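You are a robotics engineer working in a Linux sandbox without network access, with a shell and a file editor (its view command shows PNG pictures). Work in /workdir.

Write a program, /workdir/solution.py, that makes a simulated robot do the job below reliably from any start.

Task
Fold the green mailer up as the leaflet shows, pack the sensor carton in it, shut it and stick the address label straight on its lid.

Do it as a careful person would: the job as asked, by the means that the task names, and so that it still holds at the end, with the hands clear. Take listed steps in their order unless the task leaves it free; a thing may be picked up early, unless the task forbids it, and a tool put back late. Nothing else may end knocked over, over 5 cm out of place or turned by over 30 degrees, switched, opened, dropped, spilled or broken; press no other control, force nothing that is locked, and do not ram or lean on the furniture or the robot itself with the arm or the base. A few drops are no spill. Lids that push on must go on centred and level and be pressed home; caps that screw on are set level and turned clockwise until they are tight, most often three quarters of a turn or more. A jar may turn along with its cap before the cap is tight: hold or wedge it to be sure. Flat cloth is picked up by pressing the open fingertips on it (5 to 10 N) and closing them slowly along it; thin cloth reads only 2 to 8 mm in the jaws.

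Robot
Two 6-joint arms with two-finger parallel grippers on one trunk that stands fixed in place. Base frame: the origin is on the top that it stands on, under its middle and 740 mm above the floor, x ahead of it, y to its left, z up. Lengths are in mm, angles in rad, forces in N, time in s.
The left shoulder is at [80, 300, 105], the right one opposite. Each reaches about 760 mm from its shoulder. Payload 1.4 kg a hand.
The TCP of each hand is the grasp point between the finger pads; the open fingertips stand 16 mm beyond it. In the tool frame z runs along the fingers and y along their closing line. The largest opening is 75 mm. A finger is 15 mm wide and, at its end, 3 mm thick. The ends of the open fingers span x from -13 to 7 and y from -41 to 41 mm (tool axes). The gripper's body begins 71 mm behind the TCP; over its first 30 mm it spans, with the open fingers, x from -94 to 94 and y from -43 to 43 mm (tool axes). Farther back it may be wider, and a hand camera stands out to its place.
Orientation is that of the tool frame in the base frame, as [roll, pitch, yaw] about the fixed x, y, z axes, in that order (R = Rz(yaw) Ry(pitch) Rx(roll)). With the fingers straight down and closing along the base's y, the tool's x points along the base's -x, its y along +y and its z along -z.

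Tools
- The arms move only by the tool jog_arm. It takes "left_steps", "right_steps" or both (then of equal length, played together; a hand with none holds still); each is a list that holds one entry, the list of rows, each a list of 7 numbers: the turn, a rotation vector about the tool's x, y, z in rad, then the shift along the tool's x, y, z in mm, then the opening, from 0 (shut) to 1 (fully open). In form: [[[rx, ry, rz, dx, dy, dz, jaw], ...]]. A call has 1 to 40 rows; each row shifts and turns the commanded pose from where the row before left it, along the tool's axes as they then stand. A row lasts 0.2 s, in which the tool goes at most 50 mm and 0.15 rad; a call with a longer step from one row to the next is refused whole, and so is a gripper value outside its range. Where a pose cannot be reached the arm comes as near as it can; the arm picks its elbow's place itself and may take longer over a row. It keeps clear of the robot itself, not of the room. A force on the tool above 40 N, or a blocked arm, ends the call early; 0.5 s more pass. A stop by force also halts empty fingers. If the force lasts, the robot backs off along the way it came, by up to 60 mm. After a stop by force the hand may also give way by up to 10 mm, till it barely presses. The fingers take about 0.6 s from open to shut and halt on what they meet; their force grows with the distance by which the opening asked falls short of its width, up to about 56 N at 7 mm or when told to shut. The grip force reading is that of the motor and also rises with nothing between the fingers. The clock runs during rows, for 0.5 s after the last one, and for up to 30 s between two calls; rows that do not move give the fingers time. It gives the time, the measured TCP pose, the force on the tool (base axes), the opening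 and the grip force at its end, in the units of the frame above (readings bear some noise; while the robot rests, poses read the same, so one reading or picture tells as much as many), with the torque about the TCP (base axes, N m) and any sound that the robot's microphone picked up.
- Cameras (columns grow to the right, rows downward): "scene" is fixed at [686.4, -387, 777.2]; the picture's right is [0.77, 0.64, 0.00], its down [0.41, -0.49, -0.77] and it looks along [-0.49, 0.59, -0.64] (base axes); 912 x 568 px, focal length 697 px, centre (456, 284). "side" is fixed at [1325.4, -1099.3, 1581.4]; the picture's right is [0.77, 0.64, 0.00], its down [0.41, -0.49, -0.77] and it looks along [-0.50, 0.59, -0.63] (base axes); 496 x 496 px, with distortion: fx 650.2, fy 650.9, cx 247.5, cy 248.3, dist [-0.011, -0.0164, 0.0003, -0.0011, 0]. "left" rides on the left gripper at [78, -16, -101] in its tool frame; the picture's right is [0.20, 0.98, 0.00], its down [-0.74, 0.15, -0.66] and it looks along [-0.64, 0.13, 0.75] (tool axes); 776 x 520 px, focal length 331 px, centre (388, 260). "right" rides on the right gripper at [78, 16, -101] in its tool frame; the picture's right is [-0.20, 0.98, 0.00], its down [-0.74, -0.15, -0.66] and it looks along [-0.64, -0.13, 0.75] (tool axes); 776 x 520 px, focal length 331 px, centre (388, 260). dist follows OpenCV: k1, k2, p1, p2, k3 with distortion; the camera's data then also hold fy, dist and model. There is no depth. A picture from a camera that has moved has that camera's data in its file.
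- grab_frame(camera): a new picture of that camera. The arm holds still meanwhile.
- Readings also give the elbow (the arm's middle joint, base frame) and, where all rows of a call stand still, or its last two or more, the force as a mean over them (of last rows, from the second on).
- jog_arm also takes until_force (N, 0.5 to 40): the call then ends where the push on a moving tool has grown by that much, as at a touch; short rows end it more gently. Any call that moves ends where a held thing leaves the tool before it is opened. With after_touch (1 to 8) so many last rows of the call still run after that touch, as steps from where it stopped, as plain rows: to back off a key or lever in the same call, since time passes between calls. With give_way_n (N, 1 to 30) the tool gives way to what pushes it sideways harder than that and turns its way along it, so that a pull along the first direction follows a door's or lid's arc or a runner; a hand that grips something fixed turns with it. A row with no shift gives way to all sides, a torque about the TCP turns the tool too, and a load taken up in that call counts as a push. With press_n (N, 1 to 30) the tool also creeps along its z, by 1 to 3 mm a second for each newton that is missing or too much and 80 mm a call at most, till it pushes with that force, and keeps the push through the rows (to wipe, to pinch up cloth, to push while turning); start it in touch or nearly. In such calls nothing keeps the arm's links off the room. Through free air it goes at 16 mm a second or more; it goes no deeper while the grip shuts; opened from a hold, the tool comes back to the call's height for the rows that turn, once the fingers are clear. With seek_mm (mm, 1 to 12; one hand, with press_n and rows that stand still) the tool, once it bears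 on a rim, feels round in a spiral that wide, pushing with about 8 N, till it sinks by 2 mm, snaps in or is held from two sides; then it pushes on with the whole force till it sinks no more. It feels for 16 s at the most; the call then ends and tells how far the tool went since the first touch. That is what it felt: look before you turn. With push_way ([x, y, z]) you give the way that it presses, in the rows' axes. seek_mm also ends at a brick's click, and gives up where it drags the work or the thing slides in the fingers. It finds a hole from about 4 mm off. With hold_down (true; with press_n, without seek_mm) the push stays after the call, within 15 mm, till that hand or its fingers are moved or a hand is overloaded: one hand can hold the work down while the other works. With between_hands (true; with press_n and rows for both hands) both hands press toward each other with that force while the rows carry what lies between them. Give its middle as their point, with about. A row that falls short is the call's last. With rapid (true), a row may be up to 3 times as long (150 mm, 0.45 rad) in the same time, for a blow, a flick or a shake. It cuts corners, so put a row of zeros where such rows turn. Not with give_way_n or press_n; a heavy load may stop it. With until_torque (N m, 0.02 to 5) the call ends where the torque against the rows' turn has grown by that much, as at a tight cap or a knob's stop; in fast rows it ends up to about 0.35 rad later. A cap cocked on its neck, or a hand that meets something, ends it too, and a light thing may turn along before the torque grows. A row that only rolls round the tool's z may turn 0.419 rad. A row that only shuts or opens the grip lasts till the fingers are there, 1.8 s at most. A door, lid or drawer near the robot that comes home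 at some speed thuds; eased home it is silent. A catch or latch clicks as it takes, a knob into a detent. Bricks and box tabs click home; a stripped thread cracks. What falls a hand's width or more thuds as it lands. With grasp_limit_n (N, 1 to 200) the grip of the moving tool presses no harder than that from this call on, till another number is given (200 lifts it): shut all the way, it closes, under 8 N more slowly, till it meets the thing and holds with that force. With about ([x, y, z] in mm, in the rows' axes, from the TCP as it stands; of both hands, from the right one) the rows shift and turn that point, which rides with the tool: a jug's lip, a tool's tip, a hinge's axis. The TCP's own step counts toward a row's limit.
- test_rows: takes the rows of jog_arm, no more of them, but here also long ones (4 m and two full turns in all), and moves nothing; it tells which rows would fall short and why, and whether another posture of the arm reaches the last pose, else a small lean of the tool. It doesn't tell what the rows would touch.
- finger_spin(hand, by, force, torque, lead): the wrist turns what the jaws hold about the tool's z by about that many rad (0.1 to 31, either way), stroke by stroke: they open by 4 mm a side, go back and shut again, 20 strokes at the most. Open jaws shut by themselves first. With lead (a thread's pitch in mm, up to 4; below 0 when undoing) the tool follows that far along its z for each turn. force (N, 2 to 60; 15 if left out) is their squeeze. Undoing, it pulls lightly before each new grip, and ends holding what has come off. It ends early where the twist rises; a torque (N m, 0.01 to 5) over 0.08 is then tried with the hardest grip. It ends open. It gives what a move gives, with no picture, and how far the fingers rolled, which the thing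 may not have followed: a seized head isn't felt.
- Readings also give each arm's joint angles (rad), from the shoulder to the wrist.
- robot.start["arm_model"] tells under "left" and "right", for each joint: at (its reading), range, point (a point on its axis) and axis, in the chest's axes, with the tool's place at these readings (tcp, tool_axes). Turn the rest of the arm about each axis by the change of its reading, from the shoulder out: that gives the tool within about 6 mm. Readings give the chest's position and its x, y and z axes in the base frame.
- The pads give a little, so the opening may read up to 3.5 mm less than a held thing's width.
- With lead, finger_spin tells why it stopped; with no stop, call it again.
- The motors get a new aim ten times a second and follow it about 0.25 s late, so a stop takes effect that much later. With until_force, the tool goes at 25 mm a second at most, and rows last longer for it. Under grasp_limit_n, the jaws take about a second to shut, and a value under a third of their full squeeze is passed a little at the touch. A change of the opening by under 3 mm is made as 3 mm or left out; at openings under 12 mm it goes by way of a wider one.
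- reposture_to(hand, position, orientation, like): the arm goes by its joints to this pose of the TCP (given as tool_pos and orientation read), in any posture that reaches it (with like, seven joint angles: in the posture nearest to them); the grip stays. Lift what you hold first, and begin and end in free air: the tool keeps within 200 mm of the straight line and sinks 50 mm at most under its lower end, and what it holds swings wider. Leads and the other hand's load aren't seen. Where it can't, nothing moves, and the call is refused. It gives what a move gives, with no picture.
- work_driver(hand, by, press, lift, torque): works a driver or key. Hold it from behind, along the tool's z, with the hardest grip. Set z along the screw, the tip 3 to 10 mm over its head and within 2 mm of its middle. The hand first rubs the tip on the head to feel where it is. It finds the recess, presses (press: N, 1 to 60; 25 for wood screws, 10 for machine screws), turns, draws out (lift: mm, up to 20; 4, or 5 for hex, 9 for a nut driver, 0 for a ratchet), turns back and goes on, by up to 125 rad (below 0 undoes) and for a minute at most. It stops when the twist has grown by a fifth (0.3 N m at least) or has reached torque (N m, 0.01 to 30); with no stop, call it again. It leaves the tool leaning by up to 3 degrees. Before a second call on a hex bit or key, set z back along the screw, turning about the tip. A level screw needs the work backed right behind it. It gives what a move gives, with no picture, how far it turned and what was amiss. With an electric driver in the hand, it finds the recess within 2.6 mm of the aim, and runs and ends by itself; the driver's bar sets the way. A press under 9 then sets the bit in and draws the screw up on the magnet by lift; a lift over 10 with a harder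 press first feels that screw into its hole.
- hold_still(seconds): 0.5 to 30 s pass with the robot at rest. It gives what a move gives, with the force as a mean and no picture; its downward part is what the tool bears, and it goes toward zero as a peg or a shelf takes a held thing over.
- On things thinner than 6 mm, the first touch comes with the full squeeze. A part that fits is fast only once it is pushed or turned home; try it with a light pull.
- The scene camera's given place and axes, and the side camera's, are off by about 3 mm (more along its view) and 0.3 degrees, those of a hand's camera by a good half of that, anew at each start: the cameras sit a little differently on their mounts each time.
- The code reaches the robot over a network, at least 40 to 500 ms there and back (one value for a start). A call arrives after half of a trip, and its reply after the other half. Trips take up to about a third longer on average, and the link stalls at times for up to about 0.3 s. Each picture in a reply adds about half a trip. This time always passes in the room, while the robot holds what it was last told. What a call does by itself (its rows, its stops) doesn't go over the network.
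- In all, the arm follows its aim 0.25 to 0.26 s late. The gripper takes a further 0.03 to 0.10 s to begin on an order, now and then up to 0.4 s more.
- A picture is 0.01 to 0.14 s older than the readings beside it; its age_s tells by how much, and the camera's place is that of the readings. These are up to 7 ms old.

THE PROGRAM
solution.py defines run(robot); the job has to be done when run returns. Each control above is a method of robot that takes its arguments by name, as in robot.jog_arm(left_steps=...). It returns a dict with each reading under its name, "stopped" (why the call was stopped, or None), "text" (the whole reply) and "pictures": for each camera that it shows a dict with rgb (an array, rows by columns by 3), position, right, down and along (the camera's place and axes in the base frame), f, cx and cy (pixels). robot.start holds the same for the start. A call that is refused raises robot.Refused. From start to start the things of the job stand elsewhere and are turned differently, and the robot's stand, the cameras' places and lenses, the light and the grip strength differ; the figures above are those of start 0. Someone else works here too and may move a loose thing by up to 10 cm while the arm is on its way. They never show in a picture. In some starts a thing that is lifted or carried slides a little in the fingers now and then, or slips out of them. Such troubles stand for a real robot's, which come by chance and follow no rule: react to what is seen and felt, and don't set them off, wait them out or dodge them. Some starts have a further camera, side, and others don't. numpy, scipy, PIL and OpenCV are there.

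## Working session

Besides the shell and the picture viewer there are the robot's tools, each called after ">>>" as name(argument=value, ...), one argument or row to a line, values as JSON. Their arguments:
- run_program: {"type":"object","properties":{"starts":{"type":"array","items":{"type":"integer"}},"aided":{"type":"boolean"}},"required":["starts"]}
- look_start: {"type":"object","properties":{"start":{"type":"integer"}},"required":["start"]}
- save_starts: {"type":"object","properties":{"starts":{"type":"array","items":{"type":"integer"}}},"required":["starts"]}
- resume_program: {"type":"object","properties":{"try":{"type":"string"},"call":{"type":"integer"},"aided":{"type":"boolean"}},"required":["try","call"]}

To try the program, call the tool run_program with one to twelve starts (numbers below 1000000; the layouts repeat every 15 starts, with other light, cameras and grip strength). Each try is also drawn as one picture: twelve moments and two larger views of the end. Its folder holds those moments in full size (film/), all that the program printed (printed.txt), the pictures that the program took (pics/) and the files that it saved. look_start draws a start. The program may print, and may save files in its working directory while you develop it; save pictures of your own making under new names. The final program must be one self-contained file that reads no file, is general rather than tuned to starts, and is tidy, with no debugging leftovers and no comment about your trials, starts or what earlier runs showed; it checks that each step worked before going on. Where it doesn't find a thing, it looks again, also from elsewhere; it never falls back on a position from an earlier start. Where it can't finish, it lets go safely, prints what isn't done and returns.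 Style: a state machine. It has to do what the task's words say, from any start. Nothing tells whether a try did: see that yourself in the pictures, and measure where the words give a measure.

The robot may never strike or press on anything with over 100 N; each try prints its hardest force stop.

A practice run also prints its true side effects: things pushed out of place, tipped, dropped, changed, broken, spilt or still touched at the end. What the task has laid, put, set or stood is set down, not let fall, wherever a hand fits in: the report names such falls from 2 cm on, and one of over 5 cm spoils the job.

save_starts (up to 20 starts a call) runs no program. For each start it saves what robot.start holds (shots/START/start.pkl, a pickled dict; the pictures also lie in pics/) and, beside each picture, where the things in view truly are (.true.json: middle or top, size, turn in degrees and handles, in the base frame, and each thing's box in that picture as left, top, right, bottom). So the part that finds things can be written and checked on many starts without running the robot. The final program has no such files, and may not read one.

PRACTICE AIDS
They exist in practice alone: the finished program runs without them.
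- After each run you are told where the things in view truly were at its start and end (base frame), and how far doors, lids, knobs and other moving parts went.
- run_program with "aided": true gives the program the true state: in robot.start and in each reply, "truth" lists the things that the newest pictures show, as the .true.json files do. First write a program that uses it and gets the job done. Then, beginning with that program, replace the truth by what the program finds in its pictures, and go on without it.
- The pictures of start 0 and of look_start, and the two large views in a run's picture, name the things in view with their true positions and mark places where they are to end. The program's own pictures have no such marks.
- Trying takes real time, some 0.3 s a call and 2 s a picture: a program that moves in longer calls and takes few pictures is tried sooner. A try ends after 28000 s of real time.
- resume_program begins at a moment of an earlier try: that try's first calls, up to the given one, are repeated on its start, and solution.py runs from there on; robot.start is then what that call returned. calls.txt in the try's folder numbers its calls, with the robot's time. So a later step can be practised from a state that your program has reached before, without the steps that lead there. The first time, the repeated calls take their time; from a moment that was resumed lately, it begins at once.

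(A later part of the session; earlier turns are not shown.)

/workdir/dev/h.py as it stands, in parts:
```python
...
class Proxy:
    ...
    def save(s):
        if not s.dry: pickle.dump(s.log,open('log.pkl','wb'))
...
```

```bash
cd /workdir/dev; for s in 120 123; do awk '/^== stick_label/{on=1} on' ../runs/064_start$s/trace.txt | sed 's/  */ /g' | cut -c1-175 | grep -v '^ \^' | tail -48 | head -44; echo; done; tail -12 ../runs/064_start120/calls.txt | cut -c1-200; cat ../src/f_label.py
```

```text
== stick_label call 433 t 896 cpu 109
 look 111 r 165/236 2s err [-0.1 -2.9 0.7]
 label (([3.8,6.,-2.5]),True_) l [ 16.5 19.5 133.4] F[-0. -0. -0.] gap 0.4/31 w+=89 LI=91 w-=89 TU=88 | [ 341. -33. -179.] 0 c440
 laid l [25.9 17. 74.6] F[ 0. -0. 0.] gap 0.4/31 w+=89 LI=91 w-=89 TU=88 | [ 341. -33. -179.] 0 c445
 let go l [ 53.6 -2.4 103.1] F[ 0. 0. -1.] gap 14.4/0 w+=89 LI=91 w-=89 TU=89 | [ 340. -33. -179.] 0 c450
== press_label call 451 t 936 cpu 113 label [ 0.3 20. 59. ] yaw 92 tilt 2 z [57.0, 61.0]
Trying again to press the label on: the controller broke the call off; the robot may have moved.
 look 113 l 423/464 0s err [-0.3 -2.5 -0.2]
 look 115 r 348/373 0s err [-0.2 -2.1 0. ]
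== press_label call 463 t 969 cpu 119 label [ 0.3 20. 59. ] yaw 92 tilt 2 z [57.0, 61.0]
 look 117 l 274/319 1s err [ 0.1 -2. 0.1]
 press the label on (150,70,-180) l [ 4.9 21.9 105.3] F[-1. 3. -2.] gap 0.0/43 w+=89 LI=91 w-=89 TU=88 | [ 340. -33. -179.] 0 c467
 rubbed l [ -2.1 17.2 124.1] F[-0. 1. -0.] gap 0.0/43 w+=89 LI=91 w-=89 TU=88 | [ 340. -33. -179.] 0 c475
== check_label call 475 t 1027 cpu 121 label [ 0.3 20. 59. ] yaw 92 tilt 2 z [57.0, 61.0]
 on lid (([-3.8,0.,2.2]),True_) w+=89 LI=91 w-=89 TU=88 | [ 340. -33. -179.] 0 c478
== clear_hands call 478 t 1036 cpu 123 carton [-1.1 -3. 19. ] yaw -89 tilt 0 z [3.0, 35.0] label [ 0.3 20. 59. ] yaw 92 tilt 2 z [57.0, 61.0]
Done.

 File "/workdir/src/c_motion.py", line 254, in play
 self.take_in(self.robot.jog_arm(**call, **options))
 ~~~~~~~~~~~~~~~~~~^^^^^^^^^^^^^^^^^^^
 File "/workdir/dev/dj.py", line 8, in g
 r=f(**a)
 File "/workdir/dev/h.py", line 19, in f
 r=getattr(s.robot,n)(**a); s.calls+=1; s.note(r)
 ~~~~~~~~~~~~^^
Refused: the controller broke the call off; the robot may have moved

During handling of the above exception, another exception occurred:

Traceback (most recent call last):
 File "/workdir/dev/dj.py", line 69, in main
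 try: go(c) if go else c.work()
 ~~~~~~^^
 File "/workdir/src/g_job.py", line 216, in work
 self.recover()
 ~~~~~~~~~~~~^^
 File "/workdir/src/g_job.py", line 194, in recover
 self.withdraw()
 ~~~~~~~~~~~~~^^
 File "/workdir/src/g_job.py", line 189, in withdraw
 self.park(hand)
 ~~~~~~~~~^^^^^^
 File "/workdir/src/c_motion.py", line 347, in park
 self.travel(hand, PARKING[hand])
 ~~~~~~~~~~~^^^^^^^^^^^^^^^^^^^^^
 File "/workdir/src/c_motion.py", line 336, in travel
 if self.play({hand: aims}, 48, 0.148):
 ~~~~~~~~~^^^^^^^^^^^^^^^^^^^^^^^^^
 File "/workdir/src/c_motion.py", line 254, in play
 self.take_in(self.robot.jog_arm(**call, **options))
 ~~~~~~~~~~~~~~~~~~^^^^^^^^^^^^^^^^^^^
 File "/workdir/dev/dj.py", line 8, in g
 r=f(**a)
 File "/workdir/dev/h.py", line 19, in f
 r=getattr(s.robot,n)(**a); s.calls+=1; s.note(r)

468 980.4 s jog_arm
469 981.3 s jog_arm
470 990.0 s jog_arm
471 998.6 s jog_arm
472 1007.1 s jog_arm
473 1015.7 s jog_arm
474 1024.3 s jog_arm
475 1026.7 s jog_arm
476 1032.0 s jog_arm
477 1035.8 s jog_arm
478 1035.9 s grab_frame
479 1040.5 s jog_arm
from e_pack import *


# ---------------------------------------------------------------- the label

JUTS = 27   # mm of the label that are clear of the feeder
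PINCH = 14  # mm from its end at which the fingertips take it
SAG = 6     # degrees by which it hangs from them
ON_LID = frame((1, 20, 60))
LABEL_ON_LID = apply(ON_LID, cuboid((-50, 50), (-36, 36), (0, 4)))


class Labeller(Packer):
    """Ways to take the label from its feeder and to stick it on the lid."""

    def note_label(self, place):
        self.label = level(place, place[3])
        self.things["feeder"] = apply(self.label, block(*FEEDER))

    def pinching_label(self, label, lean, free, bend, rise, gap=0.0, back=0.0):
        """`free` mm of the label, up to the fingertips, rise from its plane; the fingers slope by `bend`."""
        along = vec(-cos(lean), sin(lean), 0)
        R = rot(Y, -bend) @ np.array([cross(Z, along), Z, along]).T
        point = (LABEL[0] / 2 - PINCH - free) * X + free * vec(cos(rise), 0, sin(rise))
        return Step(label @ placed(point, R, TIP - Y * gap / 2 + back * Z), gap, touch=["lid"])

    def peeling_steps(self, lean, bend):
        """The lower finger bends the jutting end up, so that the hand can come from above."""
        slope = vec(cos(bend), 0, sin(bend))

        def under(rise, gap, slack=0.0, back=0.0):
            step = self.pinching_label(self.label, lean, 0, bend, 0, gap, back)
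            end = (JUTS - 3) * vec(cos(rise) - 1, 0, sin(rise)) + PINCH * (X - slope) + slack * cross(Y, slope)
            step.pose = frame(self.label[:3, :3] @ end) @ step.pose
            return step

        return [under(0, 58, 9, 50), under(0, 58, 9), under(0, 48), under(bend / 3, 30), under(0.7 * bend, 16),
                under(0.7 * bend, 0),
                *(self.pinching_label(self.label, lean, free, bend, bend) for free in (40, 80, 130))]

    def laying_steps(self, lean, amiss=np.zeros(3), bend=40):
        """The free end goes down first. `amiss` is how far the label sits from where the hand means it to be."""
        goal = self.tracker.base() @ ON_LID @ inv(level(amiss))
        steps = [self.pinching_label(frame(height * Z) @ goal, lean, free, bend, rise) for height, free, rise
                 in ((80, 80, bend), (22, 80, bend), (0, 80, bend), (0, 78, 0.7 * bend), (0, 70, 0.45 * bend),
                     (0, 42, 0.42 * bend))]
        return steps + [self.pinching_label(goal, lean, 42, bend, 0.42 * bend, 14, back) for back in (0, 45)]

    def peel(self):
        options = [(-abs(lean - 30) / 5 - abs(bend - 60) / 5, LEFT, (lean, bend))
                   for lean, bend in product((20, 30, 40), (50, 60, 70))]
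        _, (lean, bend) = self.choose(
            "take the label", lambda lean, bend: self.peeling_steps(lean, bend) + self.laying_steps(lean), options)
        steps = self.peeling_steps(lean, bend)
        self.travel(LEFT, steps[0].pose, steps[0].gap)
        self.trim(LEFT, steps[0])
        view = self.view(LEFT)
        self.tracker.hide_robot(view)
        place, sure = find_label(view)
        self.trace("before", LEFT, (place, sure, self.label[:3, 3]))
        if sure and np.linalg.norm(place[:2] - self.label[:2, 3]) > 15:
            self.note_label(place)
            raise Failed("the label is not where it was")
        self.move(LEFT, steps[1:2], 10)
        self.trim(LEFT, steps[1])
        self.trace("under", LEFT, (lean, bend))
        self.move(LEFT, steps[2:5], 4)
        self.move(LEFT, steps[5:6], 4, grasp_limit_n=30)
        self.move(LEFT, steps[6:], 8)
        self.trace("peeled", LEFT)
        self.lean = lean

    def dab(self, aim, spot, height, push=0.0):
        goal = self.tracker.base() @ ON_LID
        point = apply(goal, (*spot, height + 3 * cos(aim[1])))
        return Step(placed(point, goal[:3, :3] @ aimed(*aim), TIP), 0, -push * Z, touch=["lid"])

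    def dabs(self, aim, spot, push):
        return [self.dab(aim, spot, *load) for load in ((9, 0), (-2, 2), (-2, 2), (0, push), (0, push), (0, 2), (9, 0))]

    def held_label(self):
        held = self.pose(LEFT) @ inv(self.pinching_label(np.eye(4), self.lean, 0, 0, 0).pose)
        return held @ turn_about((LABEL[0] / 2 - PINCH) * X, Y, -SAG)

    def offer_label(self):
        """Hold the label over its place. Gives the shift and turn by which the right hand sees it miss that;
        None if it isn't held."""
        steps = self.laying_steps(self.lean)
        self.park(RIGHT)
        self.travel(LEFT, steps[0].pose)
        self.move(LEFT, steps[1:2])
        self.trim(LEFT, steps[1])
        held = self.held_label()
        self.things["label"] = apply(held, block((-57, -40, -6), (47, 40, 6)))
        poses = self.viewpoints(RIGHT, held[:3, 3], (180, 270), 42, 14, 68)
        for pose, *_ in sorted(poses, key=lambda entry: entry[2] @ (held[:3, 2] + 1.5 * Z))[:8:2]:
            with suppress(Crowded):
                self.travel(RIGHT, pose)
                self.look(RIGHT)
                goal, held, view = self.tracker.base() @ ON_LID, self.held_label(), self.views[0]
                self.tracker.hide_robot(view)
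                amiss, sure = fit_label(view, lambda numbers: goal @ level(numbers) @ inv(goal) @ held, 70)
                self.trace("label", LEFT, (amiss, sure))
                if sure:
                    return amiss
        return None

    def label_on_lid(self):
        """The shift and turn of the label from its place on the lid; None if it isn't seen there."""
        self.riders["label"] = LABEL_ON_LID
        for _ in range(3):
            for view in self.view_from_above(apply(self.tracker.base(), ON_LID[:3, 3]), (190, 250)):
                self.tracker.update([view])
                self.tracker.hide_robot(view)
                amiss, sure = fit_label(view, lambda numbers: self.tracker.base() @ ON_LID @ level(numbers), LABEL[0])
                self.trace("on lid", None, (amiss, sure))
                if sure:
                    return amiss
        return None

    def lay(self, amiss):
        """The left hand rolls the label onto the lid; the right one pins it there while the left lets go."""
        steps = self.laying_steps(self.lean, amiss)

        def pinning(*aim):
            waiting, pressing = self.dab(aim, (-30, 30), 70), self.dab(aim, (-12, 6), 0)
            waiting.beside, pressing.beside = steps[1], steps[5]
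            pressing.touch += ["label"]
            return [waiting, pressing]

        options = [(-abs(heading + 60) / 10, RIGHT, (heading, pitch, roll))
                   for heading, pitch, roll in product((-45, -60, -75), (50, 60), (-135, -115, -155))]
        _, aim = self.choose("pin the label", pinning, options)
        self.travel(RIGHT, pinning(*aim)[0].pose)
        del self.things["label"]
        self.move(LEFT, steps[1:2], 6)
        self.trim(LEFT, steps[1])
        self.move(LEFT, steps[2:6], 4)
        self.trace("laid", LEFT)
        self.move(RIGHT, [self.dab(aim, (-12, 6), 30)])
        self.trim(RIGHT, self.dab(aim, (-12, 6), 30))
        self.move(RIGHT, self.dabs(aim, (-12, 6), 10)[:4], 8)
        self.move(LEFT, steps[6:7] * 3 + steps[7:], 4)
        self.trace("let go", LEFT)
        self.move(RIGHT, [self.dab(aim, (-12, 6), 0), self.dab(aim, (-12, 6), 40)], 8)
        self.riders["label"] = LABEL_ON_LID

    def rub_down(self):
        """Press the label on, spot by spot from its middle outward."""
        spots = list(product((0, -20, 20, -39, 39), (0, -21, 21)))
        options = [(pitch / 5, hand, (180 + WINGS[hand][1] * heading, pitch, WINGS[hand][1] * roll))
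                   for hand, heading, pitch, roll in product(HANDS, (0, 30), (85, 70), (180, 135, -135))]
        hand, aim = self.approach("press the label on", lambda *aim: [
            self.dab(aim, (0, 0), 45), *(self.dab(aim, spot, 0) for spot in spots[::4])], options)
        self.trim(hand, self.dab(aim, (0, 0), 45))
        self.move(hand, [step for spot in spots for step in self.dabs(aim, spot, 7)] + [self.dab(aim, (0, 0), 60)], 12)
        self.trace("rubbed", hand)
        self.expect(shift=3)
```

```bash
cd /workdir/runs; for s in 120 122 123 131; do echo "-- $s"; n=$(grep -m1 '^== press_label' 064_start$s/trace.txt | awk '{print $4}'); awk -v n=$n '$1>=n-1 && $1<=n+9' 064_start$s/calls.txt | cut -c1-120 | tr '\n' ';'; echo; awk '/^== press_label/{on=1} on' 064_start$s/trace.txt | grep -E "^(==|Try|Ref| +File \"/workdir/src| +look| +press| +TEXT)" | sed -e 's/  */ /g' -e 's/File "\/workdir\/src\///' | cut -c1-70 | head -14 | tr '\n' ';'; echo; done; ls 064_start123; head -5 064_start123/calls.txt; cat 064_start123/printed.txt | tail -5
```

```text
-- 120
450 933.0 s jog_arm;451 935.8 s jog_arm;452 936.1 s test_rows;453 944.5 s test_rows;454 952.6 s jog_arm;455 954.1 s jog_arm;456 955.0 s reposture_to;457 959.7 s jog_arm;458 959.8 s grab_frame;459 959.9 s grab_frame;460 964.6 s jog_arm;
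== press_label call 451 t 936 cpu 113 label [ 0.3 20. 59. ] yaw 92 til;Trying again to press the label on: the controller broke the call off;; look 113 l 423/464 0s err [-0.3 -2.5 -0.2]; look 115 r 348/373 0s err [-0.2 -2.1 0. ];== press_label call 463 t 969 cpu 119 label [ 0.3 20. 59. ] yaw 92 til; look 117 l 274/319 1s err [ 0.1 -2. 0.1]; press the label on (150,70,-180) l [ 4.9 21.9 105.3] F[-1. 3. -2.] ga;== check_label call 475 t 1027 cpu 121 label [ 0.3 20. 59. ] yaw 92 ti;== clear_hands call 478 t 1036 cpu 123 carton [-1.1 -3. 19. ] yaw -89 ;
-- 122
457 957.8 s jog_arm;458 960.7 s jog_arm;459 961.4 s test_rows;460 968.4 s test_rows;461 970.0 s jog_arm;462 970.6 s test_rows;463 974.6 s jog_arm;464 975.5 s reposture_to;465 979.9 s jog_arm;466 984.1 s jog_arm;467 984.2 s grab_frame;
== press_label call 458 t 961 cpu 101 label [ 0.3 20. 59. ] yaw 91 til;Trying again to press the label on: the controller broke the call off;; TEXT 461 None ["left hand out of reach, approached as far as the arm ; look 113 l 242/289 1s err [5.1 0.7 0.5]; look 115 r 414/456 1s err [5.2 0.9 0.9];== press_label call 472 t 993 cpu 107 label [ 0.3 20. 59. ] yaw 91 til; look 117 r 291/343 1s err [5.1 1.1 1. ]; press the label on (210,85,-135) r [ -0.3 21.4 101.4] F[-1. -1. -0.] ;== check_label call 481 t 1040 cpu 108 label [ 0.3 20. 59. ] yaw 91 ti;== clear_hands call 483 t 1042 cpu 109 carton [ 4.1 -2.9 19. ] yaw -90;
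-- 123
478 1112.8 s jog_arm;479 1115.8 s jog_arm;480 1116.4 s test_rows;481 1123.0 s test_rows;
== press_label call 479 t 1116 cpu 111 label [ 5.6 21.1 59. ] yaw 92 t;Trying again to press the label on: the controller broke the call off;; g_job.py", line 212, in work; g_job.py", line 167, in press_label; f_label.py", line 153, in rub_down; d_fold.py", line 123, in approach; c_motion.py", line 347, in park; c_motion.py", line 336, in travel; c_motion.py", line 254, in play;Refused: the controller broke the call off; the robot may have moved; g_job.py", line 216, in work; g_job.py", line 194, in recover; g_job.py", line 189, in withdraw; c_motion.py", line 347, in park;
-- 131
498 1054.1 s jog_arm;499 1057.0 s jog_arm;500 1060.2 s test_rows;501 1067.5 s test_rows;502 1069.9 s jog_arm;503 1070.3 s test_rows;
== press_label call 499 t 1057 cpu 113 label [ 3.2 22.1 59. ] yaw 92 t;Trying again to press the label on: the controller broke the call off;; TEXT 502 None ['left hand out of reach, approached as far as the arm ; g_job.py", line 212, in work; g_job.py", line 167, in press_label; f_label.py", line 153, in rub_down; d_fold.py", line 123, in approach; c_motion.py", line 347, in park; c_motion.py", line 336, in travel; c_motion.py", line 254, in play;Refused: the controller broke the call off; the robot may have moved; g_job.py", line 216, in work; g_job.py", line 194, in recover; g_job.py", line 189, in withdraw;
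calls.txt
cks.pkl
film
film.png
log.pkl
pics
printed.txt
solution.py
trace.txt
1 0.2 s grab_frame
2 1.7 s test_rows
3 5.2 s jog_arm
4 8.0 s jog_arm
5 8.3 s grab_frame
Trying again to press the label on: the controller broke the call off; the robot may have moved.
 Traceback (most recent call last):
 Traceback (most recent call last):
```

```bash
cd /workdir/runs; for d in 059_start[13] 060_start[34678] 061_start106 064_start*; do n=$(grep -m1 '^== press_label' $d/trace.txt | awk '{print $4}'); [ -z "$n" ] && continue; echo "$d $(grep -c 'broke the' $d/trace.txt | sed 's/^0$/-/') $(grep -m1 'press the label on (' $d/trace.txt | sed 's/.*on (/(/' | cut -c1-18) $(grep -m1 'let go' $d/trace.txt | sed 's/  */ /g' | cut -c9-34) $(awk -v n=$n '$1>=n && $1<=n+6{if(t)printf "%s%.1f ",substr($4,1,1),$2-t; t=$2}' $d/calls.txt)"; done; ls -l --time-style=+%H:%M 064_start*/trace.txt | awk '{printf $6" "}'
```

```text
060_start3 - (150,70,-180) l [  l [ 45.4 -1.9 104.2] F[ 0. t0.5 j4.2 j3.1 g0.3 g0.5 j1.7 
060_start4 - (180,85,-135) r [  l [ 42.5 -1.7 102.6] F[ 1. t2.7 j7.5 j4.7 g0.4 g0.6 j9.8 
060_start6 - (180,70,135) l [   l [ 40. -6.9 100.4] F[-0.  t0.3 j4.0 j6.7 g0.1 g0.1 j2.3 
060_start7 - (180,85,-135) r [  l [ 40.1 -4.7 101.1] F[ 1. t0.9 j7.8 j3.9 g0.1 g0.3 j1.3 
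060_start8 - (180,70,135) l [   l [ 43.3 -0.8 103. ] F[ 0. t0.3 j4.0 j6.1 g0.0 g0.2 j9.2 
061_start106 - (180,85,-135) r [  l [ 55.2 -11.9 100.9] F[ 1 t0.5 j7.3 j5.2 g0.1 g0.2 j1.5 
064_start120 1 (150,70,-180) l [  l [ 53.6 -2.4 103.1] F[ 0. t0.3 t8.4 j8.1 j1.5 r0.9 j4.7 
064_start121 - (180,85,-135) r [  l [ 56.8 -2.1 102.3] F[ 1. t0.9 j7.7 j4.1 g0.3 g0.5 j2.1 
064_start122 1 (210,85,-135) r [  l [ 48.5 -3.7 104.3] F[ 0. t0.7 t7.0 j1.6 t0.6 j4.0 r0.9 
064_start123 3  l [ 56.6 -0.6 103.7] F[ 1. t0.6 t6.6 
064_start124 - (180,85,-135) r [  l [ 58.9 -5.2 100.7] F[ 1. t0.8 j7.0 j3.9 g0.1 g0.2 j1.6 
064_start125 - (180,70,135) l [   l [ 54.1 -10.7 103.7] F[ 0 t0.3 j4.2 j6.5 g0.1 g0.1 j1.4 
064_start126 - (180,70,135) l [   l [ 53. -11.6 104. ] F[ 0. t0.3 j4.3 j6.5 g0.1 g0.2 j1.3 
064_start127 - (210,85,-135) r [  l [ 49.1 -2.1 101.8] F[-0. t0.9 j8.1 j3.0 g0.2 g0.3 j1.6 
064_start128 - (180,70,135) l [   l [ 52.8 -2.1 103.2] F[-0. t0.5 j7.5 j6.2 g0.3 g0.5 j2.3 
064_start131 3  l [ 54.4 1.4 102.4] F[0. 0 t3.2 t7.3 j2.4 t0.4 
064_start133 - (150,70,-180) l [  l [ 54.8 -3. 103.9] F[-0.  t0.3 j4.0 j2.9 g0.1 g0.1 j1.4 
064_start134 - (150,70,-180) l [  l [ 50.8 1.2 102.2] F[ 0.  t0.3 j4.1 j4.0 g0.2 g0.2 j1.3 
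08:56 07:58 08:50 08:22 07:55 07:56 07:57 07:56 07:58 08:28 07:57 08:16 
```

```bash
cd /workdir/runs; for s in 120 134 124; do ls -l --time-style=+%H:%M:%S 064_start$s/pics/*.png | awk '{n=split($7,a,"/"); print $6,a[n]}' | awk 'NR%25==0||NR>100' | sed 's/.png//' | tr '\n' ' '; echo; done; python3 - <<'E'
from PIL import Image
import glob
ims=[]
for s in (120,122,123,124):
    f=sorted(glob.glob(f'/workdir/runs/064_start{s}/film/*'))[-1]; im=Image.open(f); print(f,im.size); ims.append(im.resize((760,int(760*im.size[1]/im.size[0]))))
W,H=ims[0].size; m=Image.new('RGB',(2*W,2*H))
for i,im in enumerate(ims): m.paste(im,(i%2*W,i//2*H))
m.save('/workdir/v/m.png')
E
```

```text
00:00:00 053_scene 00:00:00 174_right 00:00:00 265_scene 00:00:00 387_left 00:00:00 388_scene 00:00:00 394_left 00:00:00 395_scene 00:00:00 397_left 00:00:00 398_scene 00:00:00 401_right 00:00:00 402_scene 00:00:00 415_right 00:00:00 416_scene 00:00:00 420_right 00:00:00 421_scene 00:00:00 447_right 00:00:00 448_scene 00:00:00 452_left 00:00:00 456_left 00:00:00 468_right 00:00:00 469_scene 00:00:00 489_left 00:00:00 490_scene 00:00:00 493_right 00:00:00 494_scene 00:00:00 497_left 00:00:00 498_scene 00:00:00 510_right 
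00:00:00 055_left 00:00:00 140_scene 00:00:00 265_left 00:00:00 365_scene 00:00:00 375_right 00:00:00 376_scene 00:00:00 391_right 00:00:00 392_scene 00:00:00 397_left 00:00:00 398_scene 00:00:00 400_left 00:00:00 401_scene 00:00:00 408_left 00:00:00 409_scene 00:00:00 415_left 00:00:00 416_scene 00:00:00 418_left 00:00:00 419_scene 00:00:00 422_right 00:00:00 423_scene 00:00:00 436_right 00:00:00 437_scene 00:00:00 441_right 00:00:00 442_scene 00:00:00 470_right 00:00:00 471_scene 00:00:00 475_left 00:00:00 477_left 00:00:00 488_right 00:00:00 489_scene 00:00:00 502_left 00:00:00 503_scene 00:00:00 515_right 
00:00:00 051_left 00:00:00 142_scene 00:00:00 259_left 00:00:00 363_scene 00:00:00 378_right 00:00:00 379_scene 00:00:00 384_left 00:00:00 385_scene 00:00:00 387_left 00:00:00 388_scene 00:00:00 394_left 00:00:00 395_scene 00:00:00 400_left 00:00:00 401_scene 00:00:00 403_left 00:00:00 404_scene 00:00:00 407_right 00:00:00 408_scene 00:00:00 421_right 00:00:00 422_scene 00:00:00 425_right 00:00:00 426_scene 00:00:00 454_right 00:00:00 455_scene 00:00:00 459_left 00:00:00 462_left 00:00:00 475_right 00:00:00 476_scene 00:00:00 492_right 00:00:00 493_scene 00:00:00 502_right 
/workdir/runs/064_start120/film/11_1040s.png (640, 400)
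/workdir/runs/064_start122/film/11_1047s.png (640, 400)
/workdir/runs/064_start123/film/11_1130s.png (640, 400)
/workdir/runs/064_start124/film/11_1028s.png (640, 400)
```

View /workdir/runs/064_start120/film.png

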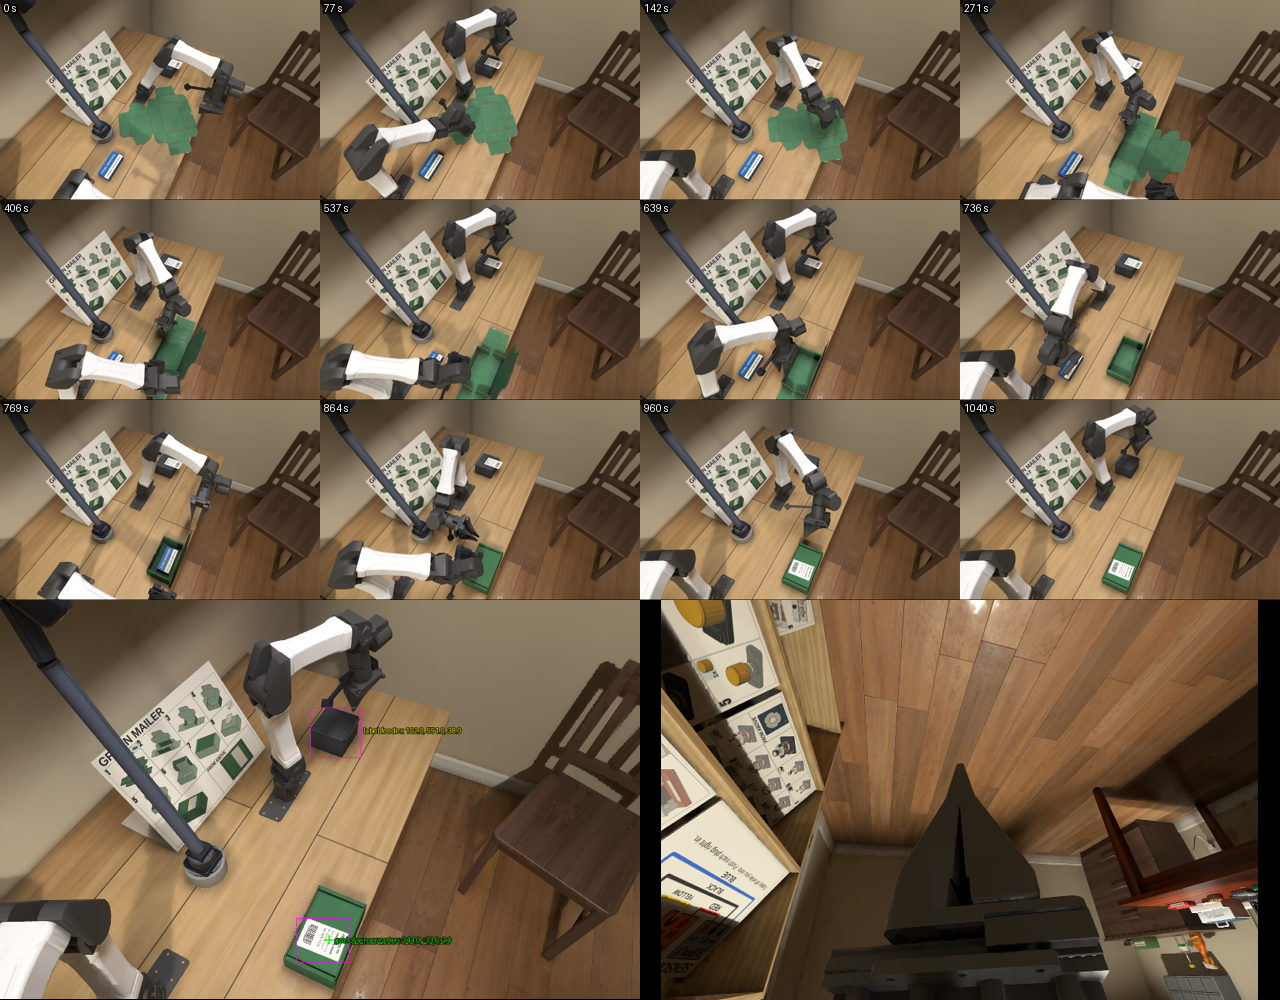

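```bash
cd /workdir; ls; wc -l src/*.py; cat src/c_motion.py
```

```text
bak
dev
pics
runs
shots
solution.py
src
start0
v
   348 src/a_geom.py
   558 src/b_vision.py
   350 src/c_motion.py
   640 src/d_fold.py
   269 src/e_pack.py
   158 src/f_label.py
   221 src/g_job.py
  2544 total
from b_vision import *
from itertools import product


# ---------------------------------------------------------------- moving

class Failed(Exception):
    """A step did not work."""


class Crowded(Failed):
    """The robot wants more room between its arms."""


class Step:
    """A true pose of the tool, its opening, and what it is to exert there (N at `point`, N mm).

    For planning it also tells how the mailer will then stand and which panels may be touched.
    """

    def __init__(self, pose, gap=0.0, force=(0, 0, 0), point=TIP, torque=(0, 0, 0), frames=None, touch=()):
        self.pose, self.gap, self.frames, self.touch = pose, gap, frames, touch
        self.force, self.point, self.torque, self.beside = force, point, torque, None

    def wrench(self):
        return np.r_[self.force, cross(self.pose[:3, :3] @ self.point, self.force) + self.torque]


def paired(steps):
    """The steps that the two hands make at the same time."""
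    for hand in HANDS:
        steps[hand].beside = steps[opposite(hand)]
    return steps


class Obstacles:
    """What one arm has to keep clear of."""

    def __init__(self, cell, hand, frames=None, other=None, skip=()):
        self.cell, self.hand, self.arm = cell, hand, cell.arms[hand]
        frames = cell.tracker.frames() if frames is None else frames
        clouds = [apply(frames[name], panel.cloud) for name, panel in PANELS.items() if name not in skip]
        clouds += [cloud for name, cloud in cell.things.items() if name not in skip]
        self.cloud = np.vstack(clouds)
        name = opposite(hand)
        q, gap = other or (cell.where(name) if name in cell.holding else (cell.parking[name], 0))
        tool, points, axes = cell.tracker.true_chain(name, q)
        self.other_links = cell.arms[name].links(points, axes)
        self.other_hand = apply(tool, np.vstack([part.cloud for part in cell.arms[name].hand_parts(gap)]))

    def over_table(self, points):
        return np.maximum(points[..., 2] - self.cell.floor, points[..., 0] - self.cell.table_edge - 5).min()

    def clearances(self, q, gap):
        """Room (mm) of the fingertips to the things, of the rest of the arm to them, and to the robot."""
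        tool, points, axes = self.cell.tracker.true_chain(self.hand, q)
        parts, links = self.arm.hand_parts(gap), self.arm.links(points, axes)
        local = apply(inv(tool), self.cloud)
        local = np.vstack([local[np.abs(local + 90 * Z).max(1) < 170], 999 * Z])
        rooms = [min(part.distance(local) - CARD / 2, self.over_table(apply(tool, part.cloud))) for part in parts]
        rooms += [min(capsule_distance(self.cloud, *link), self.over_table(link[1]) - link[2]) for link in links[1:]]
        corners = apply(tool, np.vstack([part.corners for part in parts[2:]]))
        spine = np.vstack([a + (b - a) * np.linspace(0, 1, 7)[:, None] for a, b, _ in links[2:4]])
        local = apply(inv(tool), self.other_hand)
        other = [part.distance(local) for part in parts]
        other += [capsule_distance(self.other_hand, *link) for link in links[2:]]
        other += [min(capsule_distance(corners, *link), capsule_distance(spine, *link) - 50) for link in self.other_links]
        own = [capsule_distance(corners, *capsule) for capsule in MAST + links[:2]]
        own += [capsule_distance(spine, *capsule) - 50 for capsule in MAST]
        own += [(points[5] - points[0]) @ cross(axes[1], Z) - 60, corners[:, 0].min() + 50]
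        return min(rooms[:2]), min(rooms[2:]), min(min(own) - 5, (min(other) - self.cell.berth) / 2.5)

    def room(self, q, gap):
        return min(self.clearances(q, gap))

    def route(self, start, goal, gap, wanted=18.0):
        """Joint waypoints from start to goal that keep clear, by growing a tree from each end."""
        reach = vec(400, 400, 350, 220, 220, 110)
        ends = [(q, min(wanted, self.room(q, gap) - 1)) for q in (start, goal)]

        def length(a, b):
            return np.linalg.norm((a - b) * reach, axis=-1)

        def clear_up_to(a, b, widening=0.12):
            last, count = a, int(length(a, b) / 14) + 1
            for q in a + (b - a) * (np.arange(1, count + 1) / count)[:, None]:
                need = min([wanted] + [least + widening * length(q, end) for end, least in ends])
                if self.room(q, gap) < need:
                    return last, False
                last = q
            return b, True

        def shortened(way):
            result, at = [], 0
            while at < len(way) - 1:
                at = next((i for i in range(len(way) - 1, at + 1, -1) if clear_up_to(way[at], way[i])[1]), at + 1)
                result.append(way[at])
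            return result

        def drawn_back(q):
            pose = self.arm.pose(q)
            shifts = [-pose[:3, 2] * 45, 45 * Z, 80 * Z - pose[:3, 2] * 40, -pose[:3, 2] * 110,
                      90 * Y, -90 * Y, -70 * X]
            ends = [self.arm.solve(frame(shift) @ pose) for shift in shifts]
            return [[q]] + [[q, end] for end in ends if self.arm.margin(end) > 0.03 and clear_up_to(q, end, 0.02)[1]]

        if clear_up_to(start, goal)[1]:
            return [goal]
        trees = [drawn_back(start), drawn_back(goal)]
        for first, second in sorted(product(*trees), key=lambda pair: len(pair[0] + pair[1])):
            if clear_up_to(first[-1], second[-1])[1]:
                return shortened(first + second[::-1])
        random = np.random.default_rng(0)
        low, high = (self.arm.limits + (0.08, -0.08)).T
        for attempt in range(250):
            centre = start + (goal - start) * random.random()
            aim = np.clip(centre + random.standard_normal(6) * (50 + attempt) / reach, low, high)
            ways = []
            for tree in trees if attempt % 2 else trees[::-1]:
                way = tree[length(np.array([way[-1] for way in tree]), aim).argmin()]
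                aim, arrived = clear_up_to(way[-1], aim)
                if aim is way[-1]:
                    break
                tree.append(way + [aim])
                ways.append(tree[-1])
            if len(ways) == 2 and arrived:
                first, second = ways if attempt % 2 else ways[::-1]
                return shortened(first + second[-2::-1])
        if wanted > 5:
            return self.route(start, goal, gap, wanted / 2.2)
        raise Failed("found no free way for the %s arm" % self.hand)


AMPLE = 14.0  # mm of room, beyond which more is no better
BERTHS = (5, 25, 40, 60)  # mm kept from the other arm; the next is tried when the robot wants more


def opposite(hand):
    return RIGHT if hand == LEFT else LEFT


PARKING = {hand: frame((165, y, 180), attitude(vec(0.1, y / 1900, -1), vec(-1, -y / 250, 0)))
           for hand, y in ((LEFT, 525), (RIGHT, -525))}


class Cell:
    """The robot, moved by true poses, and what is known of the things around it."""

    def __init__(self, robot):
        self.robot, self.readings, self.clicks = robot, robot.start, 0
        self.arms = {hand: Arm(robot.start, hand) for hand in HANDS}
        self.tracker = Tracker(self.arms)
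        self.aim = {hand: read_pose(robot.start, hand) for hand in HANDS}
        self.opening = {hand: self.gap(hand) for hand in HANDS}
        self.berth = BERTHS[0]
        self.correction = {hand: np.zeros(3) for hand in HANDS}
        self.table_edge, self.floor = np.inf, LABEL_HEIGHT
        self.things, self.holding, self.adrift = {}, {}, set()
        self.parking = {hand: self.arms[hand].solve(PARKING[hand]) for hand in HANDS}

    def take_in(self, readings):
        self.readings = readings
        self.clicks += readings["text"].count("click")

    def joints(self, hand):
        return read_joints(self.readings, hand)

    def pose(self, hand):
        return self.tracker.true_pose(self.readings, hand)

    def gap(self, hand):
        return self.readings[hand + "_finger_gap"]

    def where(self, hand):
        return self.joints(hand), self.gap(hand)

    def planned_joints(self, hand, step):
        q = self.arms[hand].solve(step.pose)
        return None if q is None else q - self.tracker[hand, "zero"]

    def rate(self, hand, steps, floor=0.0):
        """The least room (about mm) that these steps (with no hand named: pairs of steps) leave,
        to things, to the robot and to the joints' stops."""
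        checked, worst = [], np.inf
        for hand, step in product([hand], steps) if hand else (item for pair in steps for item in pair.items()):
            q = self.planned_joints(hand, step)
            worst = min(worst, np.degrees(self.arms[hand].margin(q)) - 3)
            if worst < floor:
                return -np.inf
            checked.append((hand, q, step))
        for hand, q, step in checked[::-2] + checked[-2::-2]:
            other = step.beside and (self.planned_joints(opposite(hand), step.beside), step.beside.gap)
            tips, rest, robot = Obstacles(self, hand, step.frames, other, step.touch).clearances(q, step.gap)
            worst = min(worst, max(rest + 2, (rest + 8) / 6), robot)
            if worst < floor:
                return -np.inf
        return worst

    def choose(self, what, steps_of, options):
        """The best of options (bonus, hand, details), by the room that `steps_of(*details)` leave plus bonus."""
        for least in (0.0, -1.5):
            best, bar = None, -np.inf
            for bonus, hand, details in sorted(options, key=lambda option: -option[0]):
                if AMPLE + bonus > bar:
                    score = bonus + min(AMPLE, self.rate(hand, steps_of(*details), max(least, bar - bonus)))
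                    if score > bar:
                        best, bar = (hand, details), score
            if best:
                return best
        raise Failed("found no room to " + what)

    def aims(self, hand, steps):
        """The poses to command for these steps: soft joints need a lead to exert a force."""
        arm, result = self.arms[hand], []
        for step in steps:
            q = self.tracker.joints_for(hand, frame(self.correction[hand]) @ step.pose)
            if q is None:
                raise Failed("the %s arm can't reach a pose" % hand)
            lead = arm.jacobian(q)[1].T @ step.wrench() / 1000 / SERVO_STIFFNESS
            result.append((arm.pose(np.clip(q + lead, *(arm.limits + (0.01, -0.01)).T)), step.gap))
        return result

    def as_rows(self, hand, aims):
        moves = [inv(before) @ pose for (before, _), (pose, _) in zip([(self.aim[hand], 0), *aims], aims)]
        return {hand + "_steps": [[np.r_[logv(move[:3, :3]), move[:3, 3], np.clip(gap / 75, 0, 1)].tolist()
                                   for move, (_, gap) in zip(moves, aims)]]}

    def passes(self, hand, aims):
        """Ask the robot whether it would let the hand go through these aims beside the other arm."""
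        if opposite(hand) not in self.holding and self.parked(opposite(hand)):
            return True
        rows = self.as_rows(hand, aims[::-1 - len(aims) // 40][::-1])
        return "other arm" not in self.robot.test_rows(**rows)["text"]

    def play(self, aims, pace, turn=0.14, **options):
        """Run through the aims of one hand or both, by at most `pace` mm a row. False if it was stopped."""
        rows, last = {hand: [] for hand in aims}, {hand: (self.aim[hand], self.opening[hand]) for hand in aims}
        for index in range(max(map(len, aims.values()))):
            goals = {hand: way[min(index, len(way) - 1)] for hand, way in aims.items()}
            moves = [inv(last[hand][0]) @ goal[0] for hand, goal in goals.items()]
            count = int(max(max(np.linalg.norm(M[:3, 3]) / pace, np.linalg.norm(logv(M[:3, :3])) / turn)
                            for M in moves)) + 1
            for hand, (pose, gap) in goals.items():
                before = last[hand][1] if min(last[hand][1], gap) > 12 else gap
                rows[hand] += [(blend(last[hand][0], pose, t), before * (1 - t) + gap * t)
                               for t in np.arange(1, count + 1) / count]
            last = goals
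        for first in range(0, len(rows[hand]), 40):
            call = {}
            for hand in aims:
                part = rows[hand][first:first + 40]
                call.update(self.as_rows(hand, part))
                self.aim[hand], self.opening[hand] = part[-1]
            self.take_in(self.robot.jog_arm(**call, **options))
            astray = {hand: self.aim[hand] for hand in HANDS
                      if self.readings["stopped"] or hand + " hand out of reach" in self.readings["text"]}
            for hand in astray:
                self.aim[hand] = read_pose(self.readings, hand)
                self.adrift.add(hand)
            for hand in set(astray) & set(self.holding) - set(aims):  # a stop slackens the holding hand too
                self.play({hand: [(astray[hand], self.opening[hand])]}, 10)
            if astray:
                return False
        return True

    def anchor(self, hand):
        """After a stop the robot's aim is known only roughly: set it anew, in free air."""
        aim = self.aim[hand]
        if hand in self.adrift or np.linalg.norm((aim - read_pose(self.readings, hand))[:3, 3]) > 22:
            self.take_in(self.robot.reposture_to(
                hand=hand, position=aim[:3, 3].tolist(), like=self.readings[hand + "_joint angles"],
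                orientation=Rotation.from_matrix(aim[:3, :3]).as_euler("xyz").tolist()))
            self.adrift.discard(hand)

    def move(self, hand, steps, pace=15, **options):
        return self.play({hand: self.aims(hand, steps)}, pace, **options)

    def trim(self, hand, step, axes=np.eye(3), times=2):
        """Correct this and the following commands by what the fingertips miss of a step, along the given axes."""
        for _ in range(times):
            miss = axes.T @ axes @ (apply(step.pose, TIP) - apply(self.pose(hand), TIP))
            if np.linalg.norm(miss) < 1.2:
                break
            miss *= min(1, 15 / np.linalg.norm(miss))
            self.correction[hand] += miss
            self.play({hand: [(frame(miss) @ self.aim[hand], self.opening[hand])]}, 10)

    def bear(self, hand, force):
        """Make the fingertips exert a further force where they are."""
        arm = self.arms[hand]
        q = arm.solve(self.aim[hand])
        lead = arm.jacobian(q)[1].T @ Step(self.aim[hand], force=force).wrench() / 1000 / SERVO_STIFFNESS
        self.play({hand: [(arm.pose(q + lead), self.opening[hand])]}, 10)

    def hold_down(self, hand, force, gap):
        """Press down until released; the fingers then open to `gap`."""
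        self.holding[hand] = self.aim[hand], gap
        self.bear(hand, -force * Z)

    def release(self):
        while self.holding:
            hand, (unloaded, gap) = self.holding.popitem()
            self.play({hand: [(unloaded, self.opening[hand])]}, 10)
            self.draw_off(hand, gap, 45)

    def draw_off(self, hand, gap, distance):
        """Open the fingers where they are and draw them back."""
        self.opening[hand], aim = gap, self.aim[hand]
        self.play({hand: [(aim, gap)] * 3 + [(aim @ frame(-distance * Z), gap)]}, 15)

    def set_gap(self, hand, gap, **options):
        self.opening[hand] = gap
        return self.play({hand: [(self.aim[hand], gap)]}, 1, **options)

    def way_to(self, hand, pose, gap):
        """Aims that lead through free air to a pose."""
        arm, start = self.arms[hand], self.joints(hand)
        goal = self.tracker.joints_for(hand, pose)
        if goal is None:
            raise Failed("the %s arm can't reach a pose" % hand)
        obstacles = Obstacles(self, hand, other=self.where(opposite(hand)))
        for wanted in (18, 28, 40):
            way, aims = [start] + obstacles.route(start, goal, max(gap, self.gap(hand)), wanted), []
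            for a, b in zip(way, way[1:]):
                count = int(np.abs((b - a) * (1.2, 1.2, 1, 1, 1, 1)).max() / 0.11) + 1
                aims += [(arm.pose(a + (b - a) * t), gap) for t in np.arange(1, count + 1) / count]
            if self.passes(hand, aims):
                return aims
        raise Crowded("the %s arm can't get past the other one" % hand)

    def travel(self, hand, pose, gap=0.0):
        """Go to a pose; where the robot falls short on the way, go on from there."""
        for _ in range(3):
            aims = self.way_to(hand, pose, gap)
            self.correction[hand][:] = 0
            if self.play({hand: aims}, 48, 0.148):
                return self.anchor(hand)
            if self.readings["stopped"]:
                break
        raise Failed("the %s arm did not get through" % hand)

    def parked(self, hand):
        return np.abs(self.joints(hand) - self.parking[hand]).max() < 0.15

    def park(self, hand):
        if hand not in self.holding and not self.parked(hand):
            self.travel(hand, PARKING[hand])

    def wait(self, seconds):
        self.take_in(self.robot.hold_still(seconds=seconds))
```

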